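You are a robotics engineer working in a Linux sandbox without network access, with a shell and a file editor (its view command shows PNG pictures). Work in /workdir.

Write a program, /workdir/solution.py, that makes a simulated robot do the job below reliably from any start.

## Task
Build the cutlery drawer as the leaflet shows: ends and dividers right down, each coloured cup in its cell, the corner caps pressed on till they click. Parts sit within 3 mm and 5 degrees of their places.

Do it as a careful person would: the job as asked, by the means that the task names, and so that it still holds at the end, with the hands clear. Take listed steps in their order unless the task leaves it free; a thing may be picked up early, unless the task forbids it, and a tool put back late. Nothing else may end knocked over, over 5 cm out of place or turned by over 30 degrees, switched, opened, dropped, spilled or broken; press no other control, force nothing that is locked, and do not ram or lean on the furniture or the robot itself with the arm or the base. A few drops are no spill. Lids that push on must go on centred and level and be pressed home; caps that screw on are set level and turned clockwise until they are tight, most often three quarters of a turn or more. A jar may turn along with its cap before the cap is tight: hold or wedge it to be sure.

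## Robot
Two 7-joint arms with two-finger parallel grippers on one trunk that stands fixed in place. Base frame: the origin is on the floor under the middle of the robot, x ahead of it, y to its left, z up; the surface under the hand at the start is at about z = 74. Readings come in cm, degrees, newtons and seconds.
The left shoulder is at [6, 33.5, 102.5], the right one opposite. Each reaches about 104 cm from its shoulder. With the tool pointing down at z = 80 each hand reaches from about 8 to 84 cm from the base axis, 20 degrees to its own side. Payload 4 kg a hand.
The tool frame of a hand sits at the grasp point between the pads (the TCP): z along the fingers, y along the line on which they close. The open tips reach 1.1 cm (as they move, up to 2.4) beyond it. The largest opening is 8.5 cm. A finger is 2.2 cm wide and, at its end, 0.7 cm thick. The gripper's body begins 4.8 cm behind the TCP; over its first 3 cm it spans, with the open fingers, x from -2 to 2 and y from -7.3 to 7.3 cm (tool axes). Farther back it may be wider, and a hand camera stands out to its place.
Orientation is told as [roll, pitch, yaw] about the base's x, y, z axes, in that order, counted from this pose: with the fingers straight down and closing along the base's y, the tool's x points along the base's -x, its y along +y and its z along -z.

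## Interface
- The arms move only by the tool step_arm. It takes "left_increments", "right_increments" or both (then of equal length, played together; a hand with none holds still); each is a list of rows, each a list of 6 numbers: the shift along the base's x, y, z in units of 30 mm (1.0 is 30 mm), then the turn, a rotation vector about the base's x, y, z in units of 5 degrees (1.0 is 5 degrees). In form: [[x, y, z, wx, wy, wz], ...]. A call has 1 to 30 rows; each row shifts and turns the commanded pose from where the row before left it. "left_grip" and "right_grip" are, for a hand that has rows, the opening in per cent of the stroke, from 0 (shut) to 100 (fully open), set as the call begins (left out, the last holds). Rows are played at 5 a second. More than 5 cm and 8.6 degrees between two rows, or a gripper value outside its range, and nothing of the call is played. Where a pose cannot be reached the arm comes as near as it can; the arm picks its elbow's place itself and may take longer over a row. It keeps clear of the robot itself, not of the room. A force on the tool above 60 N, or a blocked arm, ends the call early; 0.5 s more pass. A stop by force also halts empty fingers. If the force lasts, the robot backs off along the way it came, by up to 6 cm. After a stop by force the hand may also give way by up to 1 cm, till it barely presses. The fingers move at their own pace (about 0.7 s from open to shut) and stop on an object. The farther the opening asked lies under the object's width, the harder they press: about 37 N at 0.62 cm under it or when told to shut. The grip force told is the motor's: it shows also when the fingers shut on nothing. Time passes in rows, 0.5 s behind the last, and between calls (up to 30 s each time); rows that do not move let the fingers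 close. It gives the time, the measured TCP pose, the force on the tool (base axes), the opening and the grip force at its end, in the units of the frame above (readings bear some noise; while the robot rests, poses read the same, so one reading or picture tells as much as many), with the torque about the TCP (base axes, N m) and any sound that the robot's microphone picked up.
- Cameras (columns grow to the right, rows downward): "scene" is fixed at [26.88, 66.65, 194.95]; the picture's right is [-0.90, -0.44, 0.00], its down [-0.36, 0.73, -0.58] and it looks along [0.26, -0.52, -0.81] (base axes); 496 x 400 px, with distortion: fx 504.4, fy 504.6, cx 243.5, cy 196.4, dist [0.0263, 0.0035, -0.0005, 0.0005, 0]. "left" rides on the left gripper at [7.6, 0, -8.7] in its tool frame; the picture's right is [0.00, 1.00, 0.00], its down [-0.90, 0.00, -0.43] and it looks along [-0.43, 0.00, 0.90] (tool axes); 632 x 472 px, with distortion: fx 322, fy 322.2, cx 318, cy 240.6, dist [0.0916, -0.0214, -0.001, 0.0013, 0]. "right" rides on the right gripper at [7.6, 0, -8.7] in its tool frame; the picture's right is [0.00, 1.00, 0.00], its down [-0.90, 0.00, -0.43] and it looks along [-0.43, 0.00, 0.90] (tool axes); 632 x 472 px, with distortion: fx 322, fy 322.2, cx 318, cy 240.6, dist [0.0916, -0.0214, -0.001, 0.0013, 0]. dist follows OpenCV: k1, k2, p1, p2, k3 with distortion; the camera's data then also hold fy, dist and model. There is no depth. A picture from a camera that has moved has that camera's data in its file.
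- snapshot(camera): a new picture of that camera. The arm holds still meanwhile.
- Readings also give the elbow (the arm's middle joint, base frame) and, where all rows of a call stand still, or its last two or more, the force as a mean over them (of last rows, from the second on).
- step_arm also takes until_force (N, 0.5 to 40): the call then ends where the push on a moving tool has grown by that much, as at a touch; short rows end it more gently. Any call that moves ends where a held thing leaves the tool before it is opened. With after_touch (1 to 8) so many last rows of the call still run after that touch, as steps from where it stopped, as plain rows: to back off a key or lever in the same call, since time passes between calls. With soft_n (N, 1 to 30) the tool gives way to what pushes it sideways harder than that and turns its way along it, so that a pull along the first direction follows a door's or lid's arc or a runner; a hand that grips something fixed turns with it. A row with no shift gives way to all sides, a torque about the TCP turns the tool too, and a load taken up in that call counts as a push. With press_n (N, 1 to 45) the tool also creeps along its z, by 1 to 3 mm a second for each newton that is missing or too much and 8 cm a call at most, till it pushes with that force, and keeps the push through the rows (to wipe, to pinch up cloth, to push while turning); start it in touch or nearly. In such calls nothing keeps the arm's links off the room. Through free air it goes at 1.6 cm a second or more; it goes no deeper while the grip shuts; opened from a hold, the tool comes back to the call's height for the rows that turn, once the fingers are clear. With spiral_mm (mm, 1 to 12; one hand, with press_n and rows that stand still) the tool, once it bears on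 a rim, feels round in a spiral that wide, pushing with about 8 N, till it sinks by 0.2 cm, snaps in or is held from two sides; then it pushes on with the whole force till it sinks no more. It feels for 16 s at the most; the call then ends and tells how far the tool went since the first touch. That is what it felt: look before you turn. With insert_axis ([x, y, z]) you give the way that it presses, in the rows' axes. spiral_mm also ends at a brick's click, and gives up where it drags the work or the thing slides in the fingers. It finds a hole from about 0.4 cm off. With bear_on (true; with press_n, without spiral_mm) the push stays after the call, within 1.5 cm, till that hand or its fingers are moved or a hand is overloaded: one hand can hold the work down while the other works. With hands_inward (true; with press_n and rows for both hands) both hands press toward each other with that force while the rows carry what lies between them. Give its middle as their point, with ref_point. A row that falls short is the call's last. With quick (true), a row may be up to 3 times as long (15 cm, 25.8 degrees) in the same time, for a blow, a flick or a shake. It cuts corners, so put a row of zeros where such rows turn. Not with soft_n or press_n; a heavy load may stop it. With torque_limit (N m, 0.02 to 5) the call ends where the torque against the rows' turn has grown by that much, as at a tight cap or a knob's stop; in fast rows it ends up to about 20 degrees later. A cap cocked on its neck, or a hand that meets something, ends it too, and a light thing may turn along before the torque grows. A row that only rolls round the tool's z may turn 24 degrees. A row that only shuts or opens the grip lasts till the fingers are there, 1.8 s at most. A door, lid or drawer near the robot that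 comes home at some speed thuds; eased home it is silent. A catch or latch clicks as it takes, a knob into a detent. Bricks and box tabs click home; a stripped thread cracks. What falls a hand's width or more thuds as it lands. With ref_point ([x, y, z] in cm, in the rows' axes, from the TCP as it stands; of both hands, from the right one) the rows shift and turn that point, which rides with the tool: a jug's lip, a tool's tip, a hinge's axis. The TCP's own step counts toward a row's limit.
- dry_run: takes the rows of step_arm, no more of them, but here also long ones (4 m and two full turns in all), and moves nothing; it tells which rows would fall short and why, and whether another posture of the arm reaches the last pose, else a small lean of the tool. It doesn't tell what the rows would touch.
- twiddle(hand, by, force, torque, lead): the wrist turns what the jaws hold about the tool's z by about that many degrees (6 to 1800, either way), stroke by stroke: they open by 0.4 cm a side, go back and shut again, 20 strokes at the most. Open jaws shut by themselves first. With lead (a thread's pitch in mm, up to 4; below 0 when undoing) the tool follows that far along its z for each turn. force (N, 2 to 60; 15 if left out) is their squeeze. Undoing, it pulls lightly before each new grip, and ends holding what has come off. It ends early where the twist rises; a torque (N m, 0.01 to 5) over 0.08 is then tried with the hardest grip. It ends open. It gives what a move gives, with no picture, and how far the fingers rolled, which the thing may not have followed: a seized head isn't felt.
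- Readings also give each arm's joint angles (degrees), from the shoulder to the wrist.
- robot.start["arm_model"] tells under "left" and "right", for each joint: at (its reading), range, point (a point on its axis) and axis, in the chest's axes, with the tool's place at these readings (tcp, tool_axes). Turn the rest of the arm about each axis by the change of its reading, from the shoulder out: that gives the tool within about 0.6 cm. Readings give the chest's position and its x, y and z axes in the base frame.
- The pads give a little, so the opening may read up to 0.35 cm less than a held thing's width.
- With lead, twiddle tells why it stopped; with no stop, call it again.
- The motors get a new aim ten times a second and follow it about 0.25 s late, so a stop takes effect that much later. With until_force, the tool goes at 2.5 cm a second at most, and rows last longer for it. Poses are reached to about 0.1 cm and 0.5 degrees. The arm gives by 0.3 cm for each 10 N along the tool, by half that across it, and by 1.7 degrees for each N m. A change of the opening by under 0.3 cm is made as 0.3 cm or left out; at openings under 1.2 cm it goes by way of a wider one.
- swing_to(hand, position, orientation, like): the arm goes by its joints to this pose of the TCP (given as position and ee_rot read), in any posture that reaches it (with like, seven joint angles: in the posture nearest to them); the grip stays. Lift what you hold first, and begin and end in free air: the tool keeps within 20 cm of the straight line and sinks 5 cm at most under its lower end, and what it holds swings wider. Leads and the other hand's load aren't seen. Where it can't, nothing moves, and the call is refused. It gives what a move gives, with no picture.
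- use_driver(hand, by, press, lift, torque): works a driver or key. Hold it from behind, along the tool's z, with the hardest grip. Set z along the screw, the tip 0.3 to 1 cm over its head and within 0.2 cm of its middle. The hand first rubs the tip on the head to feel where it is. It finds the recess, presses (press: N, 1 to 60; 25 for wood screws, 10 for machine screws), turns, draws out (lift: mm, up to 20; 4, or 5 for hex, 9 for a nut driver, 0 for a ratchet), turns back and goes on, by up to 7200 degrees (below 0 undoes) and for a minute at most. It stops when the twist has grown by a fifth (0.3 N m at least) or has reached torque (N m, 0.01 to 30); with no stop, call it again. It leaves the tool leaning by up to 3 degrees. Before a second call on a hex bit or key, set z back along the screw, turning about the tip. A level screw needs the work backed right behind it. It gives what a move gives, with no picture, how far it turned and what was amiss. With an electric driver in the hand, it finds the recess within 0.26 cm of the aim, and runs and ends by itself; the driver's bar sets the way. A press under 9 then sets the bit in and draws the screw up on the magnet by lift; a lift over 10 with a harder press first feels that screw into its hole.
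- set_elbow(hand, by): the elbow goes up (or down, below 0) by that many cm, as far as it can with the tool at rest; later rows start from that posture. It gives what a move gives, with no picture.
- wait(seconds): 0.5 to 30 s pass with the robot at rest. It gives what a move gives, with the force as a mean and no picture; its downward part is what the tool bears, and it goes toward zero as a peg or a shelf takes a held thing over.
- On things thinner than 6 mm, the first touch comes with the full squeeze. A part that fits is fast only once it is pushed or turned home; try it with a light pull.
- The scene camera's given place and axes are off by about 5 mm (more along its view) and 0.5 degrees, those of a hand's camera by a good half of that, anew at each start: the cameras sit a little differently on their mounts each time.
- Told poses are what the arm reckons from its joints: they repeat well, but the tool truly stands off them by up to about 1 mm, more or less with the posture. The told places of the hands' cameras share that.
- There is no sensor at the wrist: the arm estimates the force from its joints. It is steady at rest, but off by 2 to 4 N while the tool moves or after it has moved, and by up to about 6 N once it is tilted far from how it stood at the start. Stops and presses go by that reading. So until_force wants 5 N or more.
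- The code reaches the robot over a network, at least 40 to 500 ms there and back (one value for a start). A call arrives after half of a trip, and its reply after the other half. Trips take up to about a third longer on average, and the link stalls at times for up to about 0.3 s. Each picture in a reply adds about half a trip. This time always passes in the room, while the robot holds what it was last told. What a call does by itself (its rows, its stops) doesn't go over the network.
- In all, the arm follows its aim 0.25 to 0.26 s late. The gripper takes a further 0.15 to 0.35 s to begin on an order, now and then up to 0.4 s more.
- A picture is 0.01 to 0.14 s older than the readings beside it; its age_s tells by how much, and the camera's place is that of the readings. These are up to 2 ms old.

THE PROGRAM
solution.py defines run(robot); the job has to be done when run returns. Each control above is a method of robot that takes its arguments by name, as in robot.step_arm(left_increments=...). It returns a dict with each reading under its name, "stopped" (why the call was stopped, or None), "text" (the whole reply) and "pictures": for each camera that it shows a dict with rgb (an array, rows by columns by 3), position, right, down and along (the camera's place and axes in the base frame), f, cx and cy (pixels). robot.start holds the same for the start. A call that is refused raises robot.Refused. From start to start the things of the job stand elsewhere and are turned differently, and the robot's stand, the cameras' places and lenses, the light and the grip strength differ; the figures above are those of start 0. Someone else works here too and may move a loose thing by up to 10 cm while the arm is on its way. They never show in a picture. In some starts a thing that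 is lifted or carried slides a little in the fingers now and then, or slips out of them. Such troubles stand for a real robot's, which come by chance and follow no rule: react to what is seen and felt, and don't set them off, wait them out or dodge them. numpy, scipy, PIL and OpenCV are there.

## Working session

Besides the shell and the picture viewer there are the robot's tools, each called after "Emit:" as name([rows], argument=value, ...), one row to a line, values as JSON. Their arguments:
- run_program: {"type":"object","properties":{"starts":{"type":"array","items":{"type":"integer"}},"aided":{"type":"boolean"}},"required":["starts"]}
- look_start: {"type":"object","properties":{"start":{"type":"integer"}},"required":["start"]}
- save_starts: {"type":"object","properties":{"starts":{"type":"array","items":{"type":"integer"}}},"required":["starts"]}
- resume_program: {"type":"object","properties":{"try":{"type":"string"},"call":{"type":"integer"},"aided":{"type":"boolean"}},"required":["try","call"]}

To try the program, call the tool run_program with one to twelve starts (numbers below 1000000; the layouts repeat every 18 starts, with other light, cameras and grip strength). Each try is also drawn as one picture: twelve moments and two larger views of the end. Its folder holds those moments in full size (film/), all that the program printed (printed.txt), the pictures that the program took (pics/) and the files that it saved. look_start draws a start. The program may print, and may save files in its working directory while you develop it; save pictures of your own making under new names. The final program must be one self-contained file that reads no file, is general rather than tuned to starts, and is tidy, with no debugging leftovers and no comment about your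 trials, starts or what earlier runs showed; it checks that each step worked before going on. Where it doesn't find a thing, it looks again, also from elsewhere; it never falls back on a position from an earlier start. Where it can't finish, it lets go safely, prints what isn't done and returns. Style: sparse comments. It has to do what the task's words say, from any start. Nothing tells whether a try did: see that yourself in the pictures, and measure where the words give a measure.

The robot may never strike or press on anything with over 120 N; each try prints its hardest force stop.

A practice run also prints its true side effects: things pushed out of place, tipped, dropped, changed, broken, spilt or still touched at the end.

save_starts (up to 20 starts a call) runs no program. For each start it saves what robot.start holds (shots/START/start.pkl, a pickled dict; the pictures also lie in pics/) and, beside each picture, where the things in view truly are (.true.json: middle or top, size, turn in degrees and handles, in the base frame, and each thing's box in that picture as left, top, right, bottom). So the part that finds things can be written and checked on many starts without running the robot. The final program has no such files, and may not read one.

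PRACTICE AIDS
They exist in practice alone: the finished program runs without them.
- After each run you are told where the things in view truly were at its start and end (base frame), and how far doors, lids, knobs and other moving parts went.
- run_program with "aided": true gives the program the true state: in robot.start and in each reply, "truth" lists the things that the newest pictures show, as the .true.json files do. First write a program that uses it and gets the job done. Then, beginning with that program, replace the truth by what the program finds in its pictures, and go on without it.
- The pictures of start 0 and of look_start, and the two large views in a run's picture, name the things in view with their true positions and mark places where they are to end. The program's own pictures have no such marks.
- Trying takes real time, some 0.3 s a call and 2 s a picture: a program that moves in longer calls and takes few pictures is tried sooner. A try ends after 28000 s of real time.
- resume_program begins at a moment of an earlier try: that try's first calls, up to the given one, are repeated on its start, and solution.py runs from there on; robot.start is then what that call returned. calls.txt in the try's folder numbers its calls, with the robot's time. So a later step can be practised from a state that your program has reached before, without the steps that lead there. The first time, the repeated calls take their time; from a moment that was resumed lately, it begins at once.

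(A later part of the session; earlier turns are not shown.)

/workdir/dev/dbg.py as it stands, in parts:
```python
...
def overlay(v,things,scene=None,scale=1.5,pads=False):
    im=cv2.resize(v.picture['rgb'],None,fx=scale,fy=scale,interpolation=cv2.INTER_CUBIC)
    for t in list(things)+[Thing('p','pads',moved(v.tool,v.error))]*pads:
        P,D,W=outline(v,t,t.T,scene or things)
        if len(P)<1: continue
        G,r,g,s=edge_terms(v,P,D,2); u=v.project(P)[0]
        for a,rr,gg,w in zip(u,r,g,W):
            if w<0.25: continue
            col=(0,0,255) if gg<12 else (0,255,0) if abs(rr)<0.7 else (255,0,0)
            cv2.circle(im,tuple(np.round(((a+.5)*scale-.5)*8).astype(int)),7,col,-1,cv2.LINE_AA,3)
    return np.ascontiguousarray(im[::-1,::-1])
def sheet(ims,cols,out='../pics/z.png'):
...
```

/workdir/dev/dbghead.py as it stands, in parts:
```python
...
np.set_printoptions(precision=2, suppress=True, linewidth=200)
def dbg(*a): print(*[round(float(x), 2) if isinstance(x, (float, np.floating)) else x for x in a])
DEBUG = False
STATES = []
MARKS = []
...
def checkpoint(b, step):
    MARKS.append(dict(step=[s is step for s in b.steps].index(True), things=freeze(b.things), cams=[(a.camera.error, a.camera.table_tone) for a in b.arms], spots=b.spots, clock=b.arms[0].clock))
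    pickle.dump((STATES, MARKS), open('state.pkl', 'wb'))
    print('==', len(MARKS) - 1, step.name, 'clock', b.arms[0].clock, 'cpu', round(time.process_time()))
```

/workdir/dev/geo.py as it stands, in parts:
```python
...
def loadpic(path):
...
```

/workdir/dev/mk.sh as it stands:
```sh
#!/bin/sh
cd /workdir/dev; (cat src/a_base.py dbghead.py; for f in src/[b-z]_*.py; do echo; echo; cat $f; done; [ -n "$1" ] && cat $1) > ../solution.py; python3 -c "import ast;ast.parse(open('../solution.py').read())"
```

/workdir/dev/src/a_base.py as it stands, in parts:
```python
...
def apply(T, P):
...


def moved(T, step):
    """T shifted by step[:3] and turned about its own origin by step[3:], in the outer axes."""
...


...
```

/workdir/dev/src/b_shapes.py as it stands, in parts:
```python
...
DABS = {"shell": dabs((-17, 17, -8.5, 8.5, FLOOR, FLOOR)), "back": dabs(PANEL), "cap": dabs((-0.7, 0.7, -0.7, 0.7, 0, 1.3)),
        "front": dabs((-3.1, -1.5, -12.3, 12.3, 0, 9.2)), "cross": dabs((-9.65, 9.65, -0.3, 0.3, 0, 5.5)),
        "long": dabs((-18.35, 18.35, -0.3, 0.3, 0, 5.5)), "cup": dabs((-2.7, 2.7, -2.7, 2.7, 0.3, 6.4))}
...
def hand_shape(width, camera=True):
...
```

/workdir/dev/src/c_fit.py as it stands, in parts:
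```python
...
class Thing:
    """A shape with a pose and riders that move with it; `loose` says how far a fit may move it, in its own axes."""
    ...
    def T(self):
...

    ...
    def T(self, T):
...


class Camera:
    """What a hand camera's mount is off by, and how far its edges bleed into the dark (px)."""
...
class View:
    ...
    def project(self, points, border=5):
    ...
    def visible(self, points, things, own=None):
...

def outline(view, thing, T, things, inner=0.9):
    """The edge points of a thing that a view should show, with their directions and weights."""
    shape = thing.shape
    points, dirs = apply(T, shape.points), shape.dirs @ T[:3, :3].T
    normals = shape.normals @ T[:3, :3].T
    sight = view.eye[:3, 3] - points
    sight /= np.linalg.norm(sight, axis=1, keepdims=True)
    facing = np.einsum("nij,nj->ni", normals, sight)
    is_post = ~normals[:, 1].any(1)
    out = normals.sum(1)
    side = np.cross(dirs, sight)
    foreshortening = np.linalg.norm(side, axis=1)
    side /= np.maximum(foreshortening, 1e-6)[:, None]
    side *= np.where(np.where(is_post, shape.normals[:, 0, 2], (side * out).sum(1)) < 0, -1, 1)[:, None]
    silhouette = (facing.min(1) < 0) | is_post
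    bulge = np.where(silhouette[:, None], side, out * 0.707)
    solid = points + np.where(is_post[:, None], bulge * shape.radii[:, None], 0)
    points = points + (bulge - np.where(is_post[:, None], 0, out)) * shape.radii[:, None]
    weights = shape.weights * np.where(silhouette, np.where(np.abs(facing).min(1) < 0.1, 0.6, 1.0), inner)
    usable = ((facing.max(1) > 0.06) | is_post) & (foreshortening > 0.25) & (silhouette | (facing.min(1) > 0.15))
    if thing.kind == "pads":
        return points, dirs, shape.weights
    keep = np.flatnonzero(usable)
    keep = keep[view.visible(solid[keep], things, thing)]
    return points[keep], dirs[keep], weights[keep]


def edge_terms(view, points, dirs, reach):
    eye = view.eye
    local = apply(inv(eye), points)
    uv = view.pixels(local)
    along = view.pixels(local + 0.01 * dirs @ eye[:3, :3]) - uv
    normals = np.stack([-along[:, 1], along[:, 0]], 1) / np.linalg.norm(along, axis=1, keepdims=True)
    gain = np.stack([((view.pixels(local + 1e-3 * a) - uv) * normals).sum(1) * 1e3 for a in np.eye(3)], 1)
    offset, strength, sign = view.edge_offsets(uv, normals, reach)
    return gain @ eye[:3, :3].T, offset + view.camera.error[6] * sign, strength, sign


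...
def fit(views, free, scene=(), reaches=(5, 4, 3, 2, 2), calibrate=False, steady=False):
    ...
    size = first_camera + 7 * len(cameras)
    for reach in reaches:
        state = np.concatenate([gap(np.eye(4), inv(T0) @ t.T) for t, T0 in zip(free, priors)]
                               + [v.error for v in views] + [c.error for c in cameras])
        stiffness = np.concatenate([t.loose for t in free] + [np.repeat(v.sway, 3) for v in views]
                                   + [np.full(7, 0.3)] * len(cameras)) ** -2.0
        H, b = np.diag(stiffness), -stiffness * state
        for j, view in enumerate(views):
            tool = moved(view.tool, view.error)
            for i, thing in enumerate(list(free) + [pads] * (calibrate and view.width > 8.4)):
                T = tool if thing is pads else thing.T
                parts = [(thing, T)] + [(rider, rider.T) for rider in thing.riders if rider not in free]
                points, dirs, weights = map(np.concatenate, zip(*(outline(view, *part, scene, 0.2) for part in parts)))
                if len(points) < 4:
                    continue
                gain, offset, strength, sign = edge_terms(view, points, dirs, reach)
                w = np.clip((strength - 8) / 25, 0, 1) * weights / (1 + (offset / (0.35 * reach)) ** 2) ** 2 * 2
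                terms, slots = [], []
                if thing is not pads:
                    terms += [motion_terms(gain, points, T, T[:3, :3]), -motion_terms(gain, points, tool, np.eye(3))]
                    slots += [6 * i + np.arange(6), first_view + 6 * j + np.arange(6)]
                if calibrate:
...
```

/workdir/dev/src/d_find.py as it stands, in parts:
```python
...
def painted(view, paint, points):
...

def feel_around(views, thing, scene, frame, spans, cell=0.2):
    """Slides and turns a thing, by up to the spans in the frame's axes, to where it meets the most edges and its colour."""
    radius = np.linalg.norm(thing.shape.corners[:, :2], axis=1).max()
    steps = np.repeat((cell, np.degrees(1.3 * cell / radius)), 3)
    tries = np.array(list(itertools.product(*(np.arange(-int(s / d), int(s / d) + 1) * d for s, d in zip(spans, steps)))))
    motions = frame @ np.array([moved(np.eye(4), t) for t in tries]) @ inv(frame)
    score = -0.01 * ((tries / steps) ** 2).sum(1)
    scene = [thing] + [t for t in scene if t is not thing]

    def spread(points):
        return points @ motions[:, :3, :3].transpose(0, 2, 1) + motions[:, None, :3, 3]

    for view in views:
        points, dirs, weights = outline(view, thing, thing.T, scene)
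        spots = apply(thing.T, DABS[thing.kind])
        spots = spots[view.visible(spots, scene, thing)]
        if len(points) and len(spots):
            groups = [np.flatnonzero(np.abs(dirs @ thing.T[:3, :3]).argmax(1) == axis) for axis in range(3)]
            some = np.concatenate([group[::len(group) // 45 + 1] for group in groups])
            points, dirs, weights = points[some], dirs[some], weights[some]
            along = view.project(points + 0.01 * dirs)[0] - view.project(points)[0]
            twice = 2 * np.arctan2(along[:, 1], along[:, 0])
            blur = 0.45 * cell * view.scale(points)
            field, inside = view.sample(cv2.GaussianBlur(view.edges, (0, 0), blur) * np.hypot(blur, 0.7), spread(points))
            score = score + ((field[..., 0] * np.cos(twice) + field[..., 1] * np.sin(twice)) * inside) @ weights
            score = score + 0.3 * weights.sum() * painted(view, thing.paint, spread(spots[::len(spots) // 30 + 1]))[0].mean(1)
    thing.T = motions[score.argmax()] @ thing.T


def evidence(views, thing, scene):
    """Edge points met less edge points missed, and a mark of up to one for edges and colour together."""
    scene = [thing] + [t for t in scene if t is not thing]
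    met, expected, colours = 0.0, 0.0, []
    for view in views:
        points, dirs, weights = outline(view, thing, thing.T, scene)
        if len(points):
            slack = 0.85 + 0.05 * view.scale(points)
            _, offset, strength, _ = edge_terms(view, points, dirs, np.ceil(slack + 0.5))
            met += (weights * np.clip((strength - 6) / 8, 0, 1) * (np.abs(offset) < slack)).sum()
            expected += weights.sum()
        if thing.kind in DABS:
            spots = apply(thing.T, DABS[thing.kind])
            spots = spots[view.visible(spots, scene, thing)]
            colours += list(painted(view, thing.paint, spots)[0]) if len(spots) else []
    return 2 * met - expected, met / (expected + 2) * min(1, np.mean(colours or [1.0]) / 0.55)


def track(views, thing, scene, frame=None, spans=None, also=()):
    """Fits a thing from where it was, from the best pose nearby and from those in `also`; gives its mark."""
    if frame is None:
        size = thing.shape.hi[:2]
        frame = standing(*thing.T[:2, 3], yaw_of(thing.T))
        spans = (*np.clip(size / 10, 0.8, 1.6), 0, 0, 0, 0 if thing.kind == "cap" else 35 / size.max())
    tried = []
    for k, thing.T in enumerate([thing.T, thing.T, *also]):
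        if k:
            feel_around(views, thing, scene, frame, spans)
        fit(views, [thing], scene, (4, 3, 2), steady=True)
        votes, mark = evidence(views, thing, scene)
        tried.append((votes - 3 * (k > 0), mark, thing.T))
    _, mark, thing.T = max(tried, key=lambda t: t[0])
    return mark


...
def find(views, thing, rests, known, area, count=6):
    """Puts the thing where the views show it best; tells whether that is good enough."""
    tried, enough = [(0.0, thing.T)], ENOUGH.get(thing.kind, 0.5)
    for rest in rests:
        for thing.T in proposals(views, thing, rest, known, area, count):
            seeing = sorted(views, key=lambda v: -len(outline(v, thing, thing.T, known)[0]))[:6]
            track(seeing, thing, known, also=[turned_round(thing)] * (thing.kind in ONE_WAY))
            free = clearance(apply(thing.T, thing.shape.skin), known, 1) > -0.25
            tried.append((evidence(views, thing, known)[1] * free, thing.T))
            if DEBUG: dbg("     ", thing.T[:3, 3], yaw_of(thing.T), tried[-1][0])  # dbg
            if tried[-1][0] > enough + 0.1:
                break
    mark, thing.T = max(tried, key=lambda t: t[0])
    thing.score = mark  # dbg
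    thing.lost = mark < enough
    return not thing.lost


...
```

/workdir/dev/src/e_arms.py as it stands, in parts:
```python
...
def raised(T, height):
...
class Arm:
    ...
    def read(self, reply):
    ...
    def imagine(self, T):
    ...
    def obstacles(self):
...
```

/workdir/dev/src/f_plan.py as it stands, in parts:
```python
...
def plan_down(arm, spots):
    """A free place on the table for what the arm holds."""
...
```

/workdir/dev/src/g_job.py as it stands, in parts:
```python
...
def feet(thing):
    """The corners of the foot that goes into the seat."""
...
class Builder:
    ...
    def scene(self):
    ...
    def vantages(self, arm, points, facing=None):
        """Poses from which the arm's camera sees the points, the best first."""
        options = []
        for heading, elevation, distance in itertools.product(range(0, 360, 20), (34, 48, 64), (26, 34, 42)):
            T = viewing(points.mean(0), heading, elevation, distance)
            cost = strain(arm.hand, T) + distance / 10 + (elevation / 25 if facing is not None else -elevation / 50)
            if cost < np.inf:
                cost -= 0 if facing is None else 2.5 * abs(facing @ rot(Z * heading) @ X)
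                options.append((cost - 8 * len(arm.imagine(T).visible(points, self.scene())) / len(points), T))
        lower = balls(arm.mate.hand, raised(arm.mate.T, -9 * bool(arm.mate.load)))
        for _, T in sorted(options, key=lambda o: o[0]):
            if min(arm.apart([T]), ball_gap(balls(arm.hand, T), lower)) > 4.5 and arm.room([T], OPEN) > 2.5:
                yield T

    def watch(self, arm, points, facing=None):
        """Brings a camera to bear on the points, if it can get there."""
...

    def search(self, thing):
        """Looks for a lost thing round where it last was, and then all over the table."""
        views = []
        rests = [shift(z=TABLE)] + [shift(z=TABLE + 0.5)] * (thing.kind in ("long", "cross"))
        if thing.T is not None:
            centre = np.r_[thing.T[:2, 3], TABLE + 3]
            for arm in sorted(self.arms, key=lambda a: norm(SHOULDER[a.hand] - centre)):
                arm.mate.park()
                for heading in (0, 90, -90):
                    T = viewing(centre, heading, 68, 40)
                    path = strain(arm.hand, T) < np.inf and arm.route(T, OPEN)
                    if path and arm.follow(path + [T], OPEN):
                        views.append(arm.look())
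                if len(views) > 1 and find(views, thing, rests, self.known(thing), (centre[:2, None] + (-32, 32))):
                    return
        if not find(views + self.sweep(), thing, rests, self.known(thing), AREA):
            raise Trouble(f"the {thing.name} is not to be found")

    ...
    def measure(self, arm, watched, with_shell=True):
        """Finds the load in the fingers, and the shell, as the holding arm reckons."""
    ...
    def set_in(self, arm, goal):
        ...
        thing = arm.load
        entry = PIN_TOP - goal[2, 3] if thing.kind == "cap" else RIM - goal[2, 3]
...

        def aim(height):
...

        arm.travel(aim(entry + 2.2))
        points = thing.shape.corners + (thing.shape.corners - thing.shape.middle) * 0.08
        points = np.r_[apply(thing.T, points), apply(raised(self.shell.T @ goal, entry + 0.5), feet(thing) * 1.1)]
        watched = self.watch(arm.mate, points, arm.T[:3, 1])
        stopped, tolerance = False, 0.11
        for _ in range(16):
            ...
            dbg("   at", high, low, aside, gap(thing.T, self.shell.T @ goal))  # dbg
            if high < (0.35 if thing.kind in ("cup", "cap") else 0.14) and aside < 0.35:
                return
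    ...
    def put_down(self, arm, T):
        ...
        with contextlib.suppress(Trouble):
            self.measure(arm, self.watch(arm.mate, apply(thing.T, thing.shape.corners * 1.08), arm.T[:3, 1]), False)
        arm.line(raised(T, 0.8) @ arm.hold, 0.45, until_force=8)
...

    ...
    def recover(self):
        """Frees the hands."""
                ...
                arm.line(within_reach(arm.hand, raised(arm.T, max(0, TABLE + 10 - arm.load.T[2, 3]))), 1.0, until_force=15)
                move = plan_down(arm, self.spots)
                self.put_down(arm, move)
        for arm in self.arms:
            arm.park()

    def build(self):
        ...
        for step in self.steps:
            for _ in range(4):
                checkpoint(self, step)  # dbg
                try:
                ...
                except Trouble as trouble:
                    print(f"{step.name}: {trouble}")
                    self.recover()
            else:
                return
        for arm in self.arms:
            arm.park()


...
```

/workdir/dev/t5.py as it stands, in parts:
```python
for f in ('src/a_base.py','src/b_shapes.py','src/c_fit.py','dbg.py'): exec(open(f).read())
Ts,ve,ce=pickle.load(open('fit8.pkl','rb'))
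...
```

```bash
cd /workdir; grep -n "==\|clicked\|pressed\|corner cap:" runs/023_start7/printed.txt; sed -n '/== 9 /,/== 13 /p' runs/023_start7/printed.txt | cut -c1-170 | head -90
```

```text
19:== 0 the back clock 48.3 cpu 32
42:== 1 the front clock 132.5 cpu 37
65:== 2 a cross divider clock 188.6 cpu 42
88:== 3 a cross divider clock 243.6 cpu 48
111:== 4 a long divider clock 292.6 cpu 54
157:== 5 a long divider clock 380.5 cpu 70
191:== 6 the teal cup clock 442.1 cpu 82
211:== 7 the yellow cup clock 495.0 cpu 89
231:== 8 the red cup clock 542.9 cpu 97
251:== 9 a corner cap clock 599.5 cpu 105
261:a corner cap: the shell is not where it was
264:== 10 a corner cap clock 671.8 cpu 114
271:a corner cap: the shell is not where it was
274:== 11 a corner cap clock 764.4 cpu 133
280:a corner cap: the corner cap slipped out
281:== 12 a corner cap clock 820.1 cpu 148
322:   pressed 28 [ 0.08 -0.01 -0.11] [-1.6  0.6  3.3]
323:   clicked True
324:== 13 a corner cap clock 906.6 cpu 160
343:a corner cap: the shell is not where it was
344:== 14 a corner cap clock 958.6 cpu 166
375:a corner cap: the shell is not where it was
376:== 15 a corner cap clock 1054.7 cpu 186
394:a corner cap: the shell is not where it was
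395:== 16 a corner cap clock 1140.2 cpu 201
416:a corner cap: the shell is not where it was
== 9 a corner cap clock 599.5 cpu 105
 plan a corner cap 0.0 0.0 right
   seen 150 corner cap [30.06 20.89 74.01] 144.89 0.94
   seen 151 corner cap [30.05 20.86 74.01] 145.08 0.73
   gripped 2.03 [ 0.01  0.04 -0.04 -0.08  0.06 -0.22]
   watch [  3.38 -19.54 -25.91]
   seen 153 shell [56.99 -0.9  73.97] -102.68 0.46
   in hand 0.88 [-0.08 -0.38 -0.52  0.28 -0.06  0.  ] [ 0.02  0.01 -0.05  0.02 -0.03  0.08]
   at 2.17 2.17 0.37 [ 0.06  0.36 -2.17 -0.75  0.14  0.56]
   seen 155 shell [56.98 -0.88 74.  ] -102.62 0.27
a corner cap: the shell is not where it was
   watch [  3.47 -19.58 -25.92]
   in hand 0.82 [ 0.02  0.15  0.06  0.35 -0.03 -0.  ] [-0.02  0.01 -0.02  0.01  0.01 -0.  ]
== 10 a corner cap clock 671.8 cpu 114
 plan a corner cap 0.0 0.0 right
   seen 161 corner cap [ 63.  -25.8  74. ] -102.89 0.75
   seen 162 corner cap [ 63.02 -25.78  74.  ] -102.88 0.75
   gripped 2.03 [-0.06 -0.01  0.01  0.32  0.03  0.22]
   watch [  3.43 -19.47 -25.92]
   seen 164 shell [57.   -0.89 74.01] -102.67 0.18
a corner cap: the shell is not where it was
   watch [  3.41 -19.63 -25.79]
   in hand 0.7 [-0.02 -0.08 -0.05  0.18 -0.03 -0.  ] [ 0. -0.  0. -0. -0.  0.]
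== 11 a corner cap clock 764.4 cpu 133
 plan a corner cap 0.0 0.0 right
   seen 170 corner cap [ 63.06 -25.89  74.  ] -102.94 0.71
   seen 171 corner cap [ 63.09 -25.87  74.  ] -102.9 0.7
   gripped 2.03 [ 0.06  0.04 -0.06 -0.15  0.24  0.3 ]
    right 816.3 stopped in row 4 (right hand): the held thing left the tool; the commanded pose is now the measured one  [ 0.5 -0.7 -0.8] 1.28
a corner cap: the corner cap slipped out
== 12 a corner cap clock 820.1 cpu 148
 plan a corner cap 0.13 0.13 right
   seen 172 corner cap [43.51 26.21 74.01] -155.32 0.93
   seen 173 corner cap [43.51 26.22 74.01] -155.73 0.83
   gripped 2.08 [-0.06 -0.01 -0.05  0.08 -0.18 -0.13]
   watch [ 18.62  -6.82 -25.75]
   seen 175 shell [57.03 -0.88 74.05] -102.83 0.79
   in hand 0.8 [-0.02 -0.07 -0.08 -0.43  0.07  0.  ] [ 0.03  0.08  0.03  0.02 -0.04  0.01]
   at 2.68 2.68 0.13 [ 0.12  0.01 -2.68  0.45 -0.08  0.33]
   seen 177 shell [57.01 -0.89 74.  ] -102.8 0.83
   in hand 0.76 [ 0.   -0.   -0.01 -0.04 -0.03  0.  ] [-0.02  0.09 -0.   -0.02 -0.07  0.02]
   at 1.43 1.43 0.02 [ 0.02  0.   -1.43 -0.05 -0.28 -0.15]
    right 862.8 stopped in row 8 (right hand): force  [-0.5 -2.7  2.2] 2.08
   seen 179 shell [57.01 -0.89 74.03] -102.83 0.55
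   in hand 0.8 [ 0.    0.01  0.01  0.04 -0.14 -0.  ] [ 0.01  0.08  0.02 -0.02 -0.04  0.  ]
   at 0.43 0.43 0.06 [ 0.02 -0.06 -0.43 -0.23  0.42 -0.19]
   seen 181 shell [57.02 -0.87 74.02] -102.8 0.53
   in hand 0.76 [-0.   -0.01 -0.01 -0.05 -0.04  0.  ] [-0.    0.11  0.01 -0.01 -0.07  0.02]
   at 1.34 1.34 0.11 [-0.07  0.09 -1.34  0.43  0.04  0.36]
    right 868.6 stopped in row 8 (right hand): force  [-0.6  0.5  2.2] 2.08
   seen 183 shell [57.01 -0.9  74.03] -102.83 0.79
   in hand 0.79 [0.   0.01 0.01 0.07 0.05 0.  ] [ 0.01  0.08  0.02 -0.02 -0.04 -0.  ]
   at 0.38 0.38 0.08 [ 0.05 -0.07 -0.38 -0.12 -0.1  -0.18]
   seen 185 shell [57.01 -0.89 74.02] -102.81 0.74
   in hand 0.81 [-0.   -0.01 -0.01 -0.04  0.01  0.  ] [-0.    0.07  0.01 -0.02 -0.06  0.02]
   at 1.32 1.32 0.08 [-0.05  0.07 -1.32 -0.07 -0.15 -0.15]
    right 874.4 stopped in row 8 (right hand): force  [-0.4 -0.3  1.6] 2.08
   seen 187 shell [57.02 -0.88 74.01] -102.83 0.6
   in hand 0.77 [ 0.    0.    0.01  0.   -0.01 -0.  ] [ 0.03  0.09  0.   -0.   -0.04  0.01]
   at 0.42 0.42 0.08 [ 0.03 -0.07 -0.42 -0.24  0.36  0.36]
   seen 189 shell [57.02 -0.88 74.02] -102.8 0.78
   in hand 0.76 [-0.   -0.   -0.01 -0.09 -0.01  0.  ] [-0.    0.08  0.02 -0.02 -0.07  0.03]
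   at 1.32 1.32 0.1 [-0.09  0.04 -1.32 -0.02 -0.19 -0.09]
    right 880.4 stopped in row 9 (right hand): force  [-1.3  0.1  0.8] 2.08
   seen 191 shell [57.   -0.92 74.04] -102.81 0.74
   in hand 0.77 [ 0.    0.   -0.01 -0.01 -0.1   0.  ] [ 0.02  0.06  0.03 -0.04 -0.03  0.01]
   at 0.34 0.34 0.11 [ 0.08 -0.07 -0.34  0.45  0.18 -0.15]
   seen 193 shell [56.97 -0.91 74.04] -102.82 0.7
   inspect corner cap 0.84 0.09 0.12 [-0.1   0.08  0.09 -0.12 -0.56 -0.  ]
   seen 194 shell [57.04 -0.8  74.07] -102.93 0.36
    right 903.6 stopped in row 26 (right hand): force snap [-1.6  0.6  3.3] 0.0
   pressed 28 [ 0.08 -0.01 -0.11] [-1.6  0.6  3.3]
   clicked True
== 13 a corner cap clock 906.6 cpu 160
```

View /workdir/runs/023_start7/film.png

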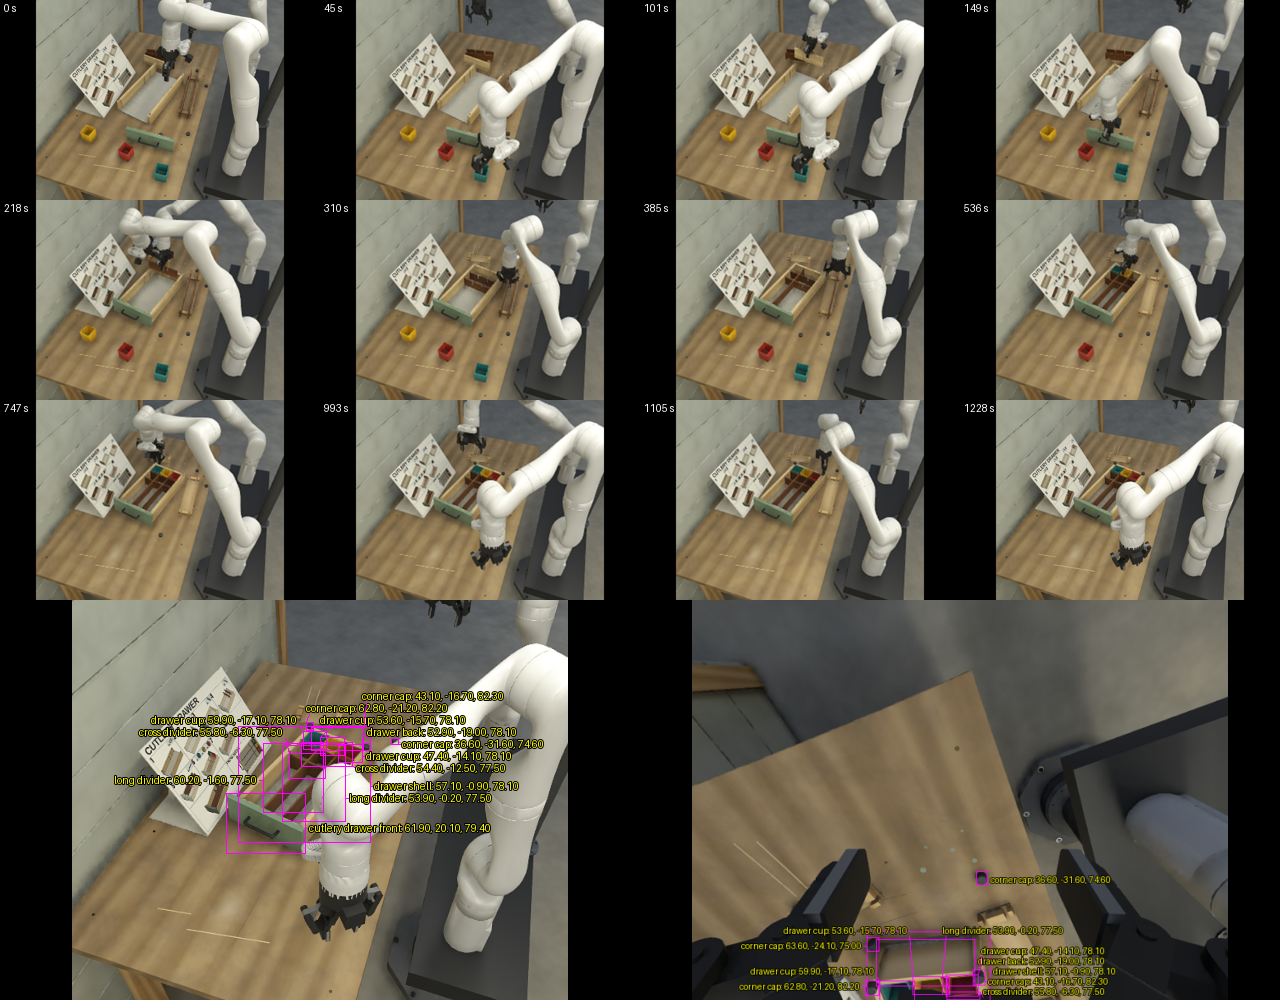

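```bash
cd /workdir/dev; cat > rep.py <<'EOF'
exec(open('off.py').read())
def load(run):
    global ST,MK,FILES
    d=glob.glob('../runs/'+run)[0]
    ST,MK=pickle.load(open(d+'/state.pkl','rb'))
    FILES=[f for f in sorted(glob.glob(d+'/pics/*.png'),key=lambda f:int(os.path.basename(f).split('_')[0])) if not os.path.basename(f).startswith('000')]
    return len(ST),len(FILES)
def thaw(fr):
    W=[]
    for s in fr:
        t=Thing(s['name'],s['kind'],s['T'],paint=s['paint']); t.lost=s['lost']; t.seat=s['seat']; W.append(t)
    for t,s in zip(W,fr):
        if s['rider']: W[0].riders.append(t)
    return W
def view(i):
    s=ST[i]; c=Camera(); c.error=s['error']; c.table_tone=s['tone']
    v=View(loadpic(FILES[i]),c,s['width']); v.blockers=[(hand_shape(round(s['mate'][1],1)),s['mate'][0],0.3)]
    return v
def crop(v,things,scene,at,size=150,scale=3):
    im=overlay(v,things,scene,scale)[::-1,::-1]; u=(v.project(np.array([at]))[0][0]*scale).astype(int); h=int(size*scale/2)
    im=cv2.copyMakeBorder(im,h,h,h,h,cv2.BORDER_CONSTANT); u=np.clip(u,0,(632*scale-1,472*scale-1)).astype(int)
    return np.ascontiguousarray(im[u[1]:u[1]+2*h,u[0]:u[0]+2*h][::-1,::-1])
EOF
cat > r1.py <<'EOF'
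exec(open('rep.py').read())
print(load('023_start7'))
ims=[]
for i in (152,213,217):
    W=thaw(ST[i+2]['things']) if i!=217 else thaw(ST[i+2]['things']); vs=[view(i+2),view(i+3)]
    t=W[ST[i+2]['load']]
    for v in vs: ims.append(crop(v,[t,W[0]],W,t.T[:3,3],140))
sheet(ims[::2]+ims[1::2],3)
EOF
python3 r1.py; sed -n '/== 4 /,$p' ../runs/023_start3/printed.txt | cut -c1-200 | head -30; grep -n "left the" ../runs/02*/printed.txt | cut -c1-200
```

```text
(258, 258)
== 4 a long divider clock 315.3 cpu 57
 plan a long divider 0.12 0.12 right
   seen 70 long divider [42.34 -9.69 74.49] -88.84 0.94
   seen 71 long divider [42.34 -9.69 74.49] -88.72 0.96
   gripped 0.59 [ 0.    0.06 -0.07 -0.12  0.21  0.08]
   watch [ 18.74  -6.74 -25.73]
   seen 73 shell [ 62.33 -11.88  73.97] 78.28 0.82
   in hand 0.94 [ 0.02 -0.07 -0.09  0.03 -0.36 -0.26] [ 0.06 -0.    0.06  0.01 -0.06  0.02]
   at 8.88 8.64 0.21 [ 0.05 -0.   -8.76 -0.29  0.35  0.52]
   seen 75 shell [ 62.34 -11.88  73.98] 78.26 0.8
   in hand 0.96 [ 0.01  0.01  0.   -0.03 -0.14 -0.02] [ 0.05  0.    0.07  0.02 -0.07  0.01]
   at 7.57 7.51 0.09 [-0.04  0.07 -7.54  0.13  0.21 -0.04]
   seen 77 shell [ 62.32 -11.88  73.98] 78.27 0.76
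   in hand 0.96 [-0.02 -0.    0.02  0.04  0.17 -0.04] [ 0.07  0.    0.07  0.   -0.04  0.01]
   at 5.78 5.69 0.09 [ 0.02 -0.09 -5.74  0.14  0.05  0.03]
   seen 79 shell [ 62.32 -11.87  74.  ] 78.3 0.5
   in hand 0.94 [ 0.01 -0.   -0.04  0.05 -0.05 -0.03] [ 0.08 -0.    0.09  0.02 -0.03  0.03]
   at 3.16 3.05 0.05 [-0.03  0.   -3.11 -0.23 -0.2   0.08]
   seen 81 shell [ 62.32 -11.88  73.96] 78.35 0.53
   in hand 0.84 [-0.01 -0.01 -0.   -0.18  0.07 -0.29] [ 0.08 -0.01  0.05 -0.   -0.02  0.06]
   at 1.72 1.58 0.03 [-0.01 -0.02 -1.65  0.26  0.19  0.05]
   seen 83 shell [ 62.31 -11.88  73.98] 78.41 0.66
   in hand 0.93 [ 0.02  0.04 -0.02  0.04 -0.03  0.01] [ 0.06 -0.    0.08 -0.04 -0.01  0.08]
   at -0.01 -0.11 0.03 [-0.02 -0.02  0.06  0.16 -0.07  0.04]
   seen 85 shell [ 62.29 -11.91  73.94] 78.33 0.83
   inspect long divider 0.99 -0.05 0.18 [ 0.13  0.08 -0.06 -0.27 -1.35  0.09]
== 5 a long divider clock 385.5 cpu 67
 plan a long divider 0.14 0.14 right
   seen 86 long divider [37.84 -9.65 74.5 ] -88.74 0.94
   seen 87 long divider [37.87 -9.65 74.5 ] -88.64 0.95
../runs/023_start3/printed.txt:150:    right 403.5 stopped in row 6 (right hand): the held thing left the tool; the commanded pose is now the measured one  [ 0.1  1.9 -2. ] 0.0
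../runs/023_start7/printed.txt:279:    right 816.3 stopped in row 4 (right hand): the held thing left the tool; the commanded pose is now the measured one  [ 0.5 -0.7 -0.8] 1.28
```

View /workdir/pics/z.png

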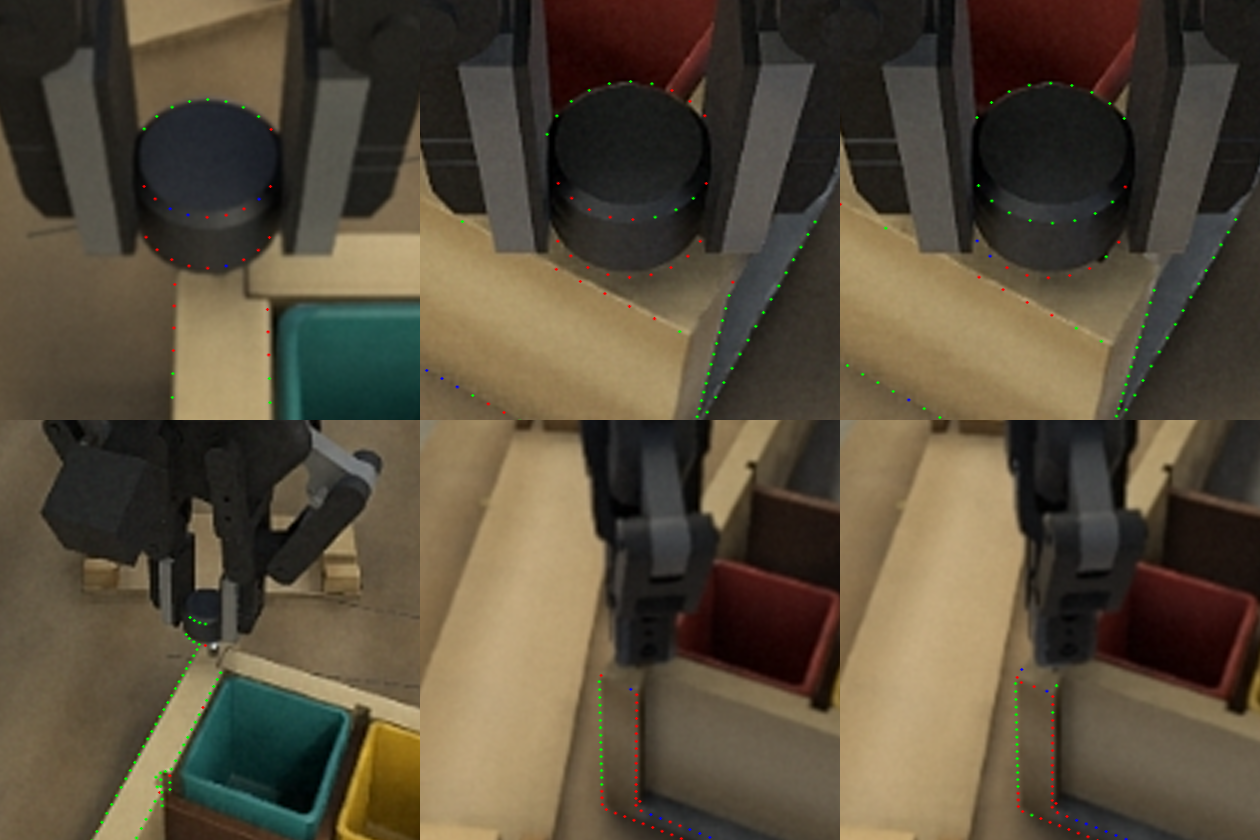

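```bash
cd /workdir/dev; cp -r src /tmp/src_v1; python3 - <<'EOF'
import re
def sub(f,a,b,n=1):
    s=open(f).read(); assert s.count(a)>=1,(f,a); open(f,'w').write(s.replace(a,b) if n==0 else s.replace(a,b,n))
c,d,e,g='src/c_fit.py','src/d_find.py','src/e_arms.py','src/g_job.py'
sub(c,'''def edge_terms(view''','''def outlines(view, thing, things, inner=0.9, without=()):
    """The same for a thing together with its riders."""
    parts = [thing] + [rider for rider in thing.riders if rider not in without]
    return map(np.concatenate, zip(*(outline(view, part, things, inner) for part in parts)))


def edge_terms(view''')
sub(c,'''def outline(view, thing, T, things, inner=0.9):''','''def outline(view, thing, things, inner=0.9):''')
sub(c,'''    shape = thing.shape
    points, dirs = apply(T, shape.points)''','''    shape, T = thing.shape, thing.T
    points, dirs = apply(T, shape.points)''')
sub(c,'''            tool = moved(view.tool, view.error)
            for i, thing in enumerate(list(free) + [pads] * (calibrate and view.width > 8.4)):
                T = tool if thing is pads else thing.T
                parts = [(thing, T)] + [(rider, rider.T) for rider in thing.riders if rider not in free]
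                points, dirs, weights = map(np.concatenate, zip(*(outline(view, *part, scene, 0.2) for part in parts)))
''','''            tool = pads.T = moved(view.tool, view.error)
            for i, thing in enumerate(list(free) + [pads] * (calibrate and view.width > 8.4)):
                T = thing.T
                points, dirs, weights = outlines(view, thing, scene, 0.2, free)
''')
sub(d,'''        points, dirs, weights = outline(view, thing, thing.T, scene)
        spots = apply(thing.T, DABS[thing.kind])
        spots = spots[view.visible(spots, scene, thing)]
        if len(points) and len(spots):
''','''        points, dirs, weights = outlines(view, thing, scene)
        spots = showing(view, thing, scene)
        if len(points):
''')
sub(d,'''            score = score + 0.3 * weights.sum()''','''        if len(spots):
            score = score + 0.3 * weights.sum()''')
sub(d,'''def feel_around(''','''def showing(view, thing, scene):
    """The spots of a thing whose colour a view can check."""
    spots = apply(thing.T, DABS[thing.kind]) if thing.kind in DABS and not thing.riders else np.zeros((0, 3))
    return spots[view.visible(spots, scene, thing)]


def feel_around(''')
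sub(d,'''        points, dirs, weights = outline(view, thing, thing.T, scene)
        if len(points):
            slack''','''        points, dirs, weights = outlines(view, thing, scene)
        if len(points):
            slack''')
sub(d,'''        if thing.kind in DABS:
            spots = apply(thing.T, DABS[thing.kind])
            spots = spots[view.visible(spots, scene, thing)]
            colours += list(painted(view, thing.paint, spots)[0]) if len(spots) else []
''','''        spots = showing(view, thing, scene)
        colours += list(painted(view, thing.paint, spots)[0]) if len(spots) else []
''')
sub(d,'''    """Edge points met less edge points missed, and a mark of up to one for edges and colour together."""''','''    """Edge points met less edge points missed, and a mark of up to one for edges and colour together."""''')
sub(d,'''tried.append((votes - 3 * (k > 0), mark, thing.T))''','''tried.append((votes - (3 + 0.12 * abs(votes)) * (k == 1), mark, thing.T))''')
sub(d,'''len(outline(v, thing, thing.T, known)[0])''','''len(outline(v, thing, known)[0])''')
sub('dbg.py','outline(v,t,t.T,scene or things)','outline(v,t,scene or things)')
sub('dbghead.py','''def dbg(*a): print(*[round(float(x), 2) if isinstance(x, (float, np.floating)) else x for x in a])''','''def dbg(*a):
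    with open('log.txt', 'a') as f: print(*[round(float(x), 2) if isinstance(x, (float, np.floating)) else x for x in a], file=f)''')
sub('dbghead.py','''    print('==', len(MARKS)''','''    dbg('==', len(MARKS)''')
sub(g,'''options.append((cost - 8 * len(arm.imagine(T).visible(points, self.scene())) / len(points), T))''','''options.append((cost - 8 * len(arm.imagine(T).visible(points, arm.mate.obstacles())) / len(points), T))''')
sub(g,'''        points = thing.shape.corners + (thing.shape.corners - thing.shape.middle) * 0.08
        points = np.r_[apply(thing.T, points), apply(raised(self.shell.T @ goal, entry + 0.5), feet(thing) * 1.1)]
        watched = self.watch(arm.mate, points, arm.T[:3, 1])
''','''        watched = self.watch_load(arm, apply(raised(self.shell.T @ goal, entry + 0.5), feet(thing) * 1.1))
''')
sub(g,'''    def search(self, thing):''','''    def watch_load(self, arm, also=np.zeros((0, 3))):
        """Has the other hand's camera look at the load: a plate from its face, a cap from between the fingers."""
        thing = arm.load
        points = thing.shape.points[::3] if thing.kind == "cap" else thing.shape.corners
        return self.watch(arm.mate, np.r_[apply(thing.T, points), also], arm.T[:3, int(thing.kind != "cap")])

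    def search(self, thing):''')
sub(g,'''self.measure(arm, self.watch(arm.mate, apply(thing.T, thing.shape.corners * 1.08), arm.T[:3, 1]), False)''','''self.measure(arm, self.watch_load(arm), False)''')
sub(g,'''            if high < (0.35 if thing.kind in ("cup", "cap") else 0.14) and aside < 0.35:''','''            if high < {"cup": 0.35, "cap": 0.5}.get(thing.kind, 0.14) and aside < 0.35:''')
sub(g,'''                    print(f"{step.name}: {trouble}")
                    self.recover()
''','''                    print(f"{step.name}: {trouble}")
                    dbg("!!", trouble)  # dbg
                    with contextlib.suppress(Trouble):
                        self.recover()
''')
sub(g,'''                move = plan_down(arm, self.spots)
                self.put_down(arm, move)
''','''                move = plan_down(arm, self.spots)
                if move is not None:
                    self.put_down(arm, move)
''')
sub(g,'''            for _ in range(4):
                checkpoint''','''            for _ in range(2):
                checkpoint''')
EOF
./mk.sh; grep -n "403\.\|40[0-4]\." ../runs/023_start3/calls.txt | cut -c1-200 | head; grep -n "81[0-6]\." ../runs/023_start7/calls.txt | cut -c1-200; python3 r1.py
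```

```text
216:216 401.6 s step_arm
217:217 401.8 s dry_run
218:218 403.5 s step_arm
219:219 403.7 s dry_run
447:447 811.0 s step_arm
448:448 813.1 s step_arm
449:449 814.8 s step_arm
450:450 815.0 s dry_run
451:451 816.3 s step_arm
452:452 816.4 s dry_run
(258, 258)
```

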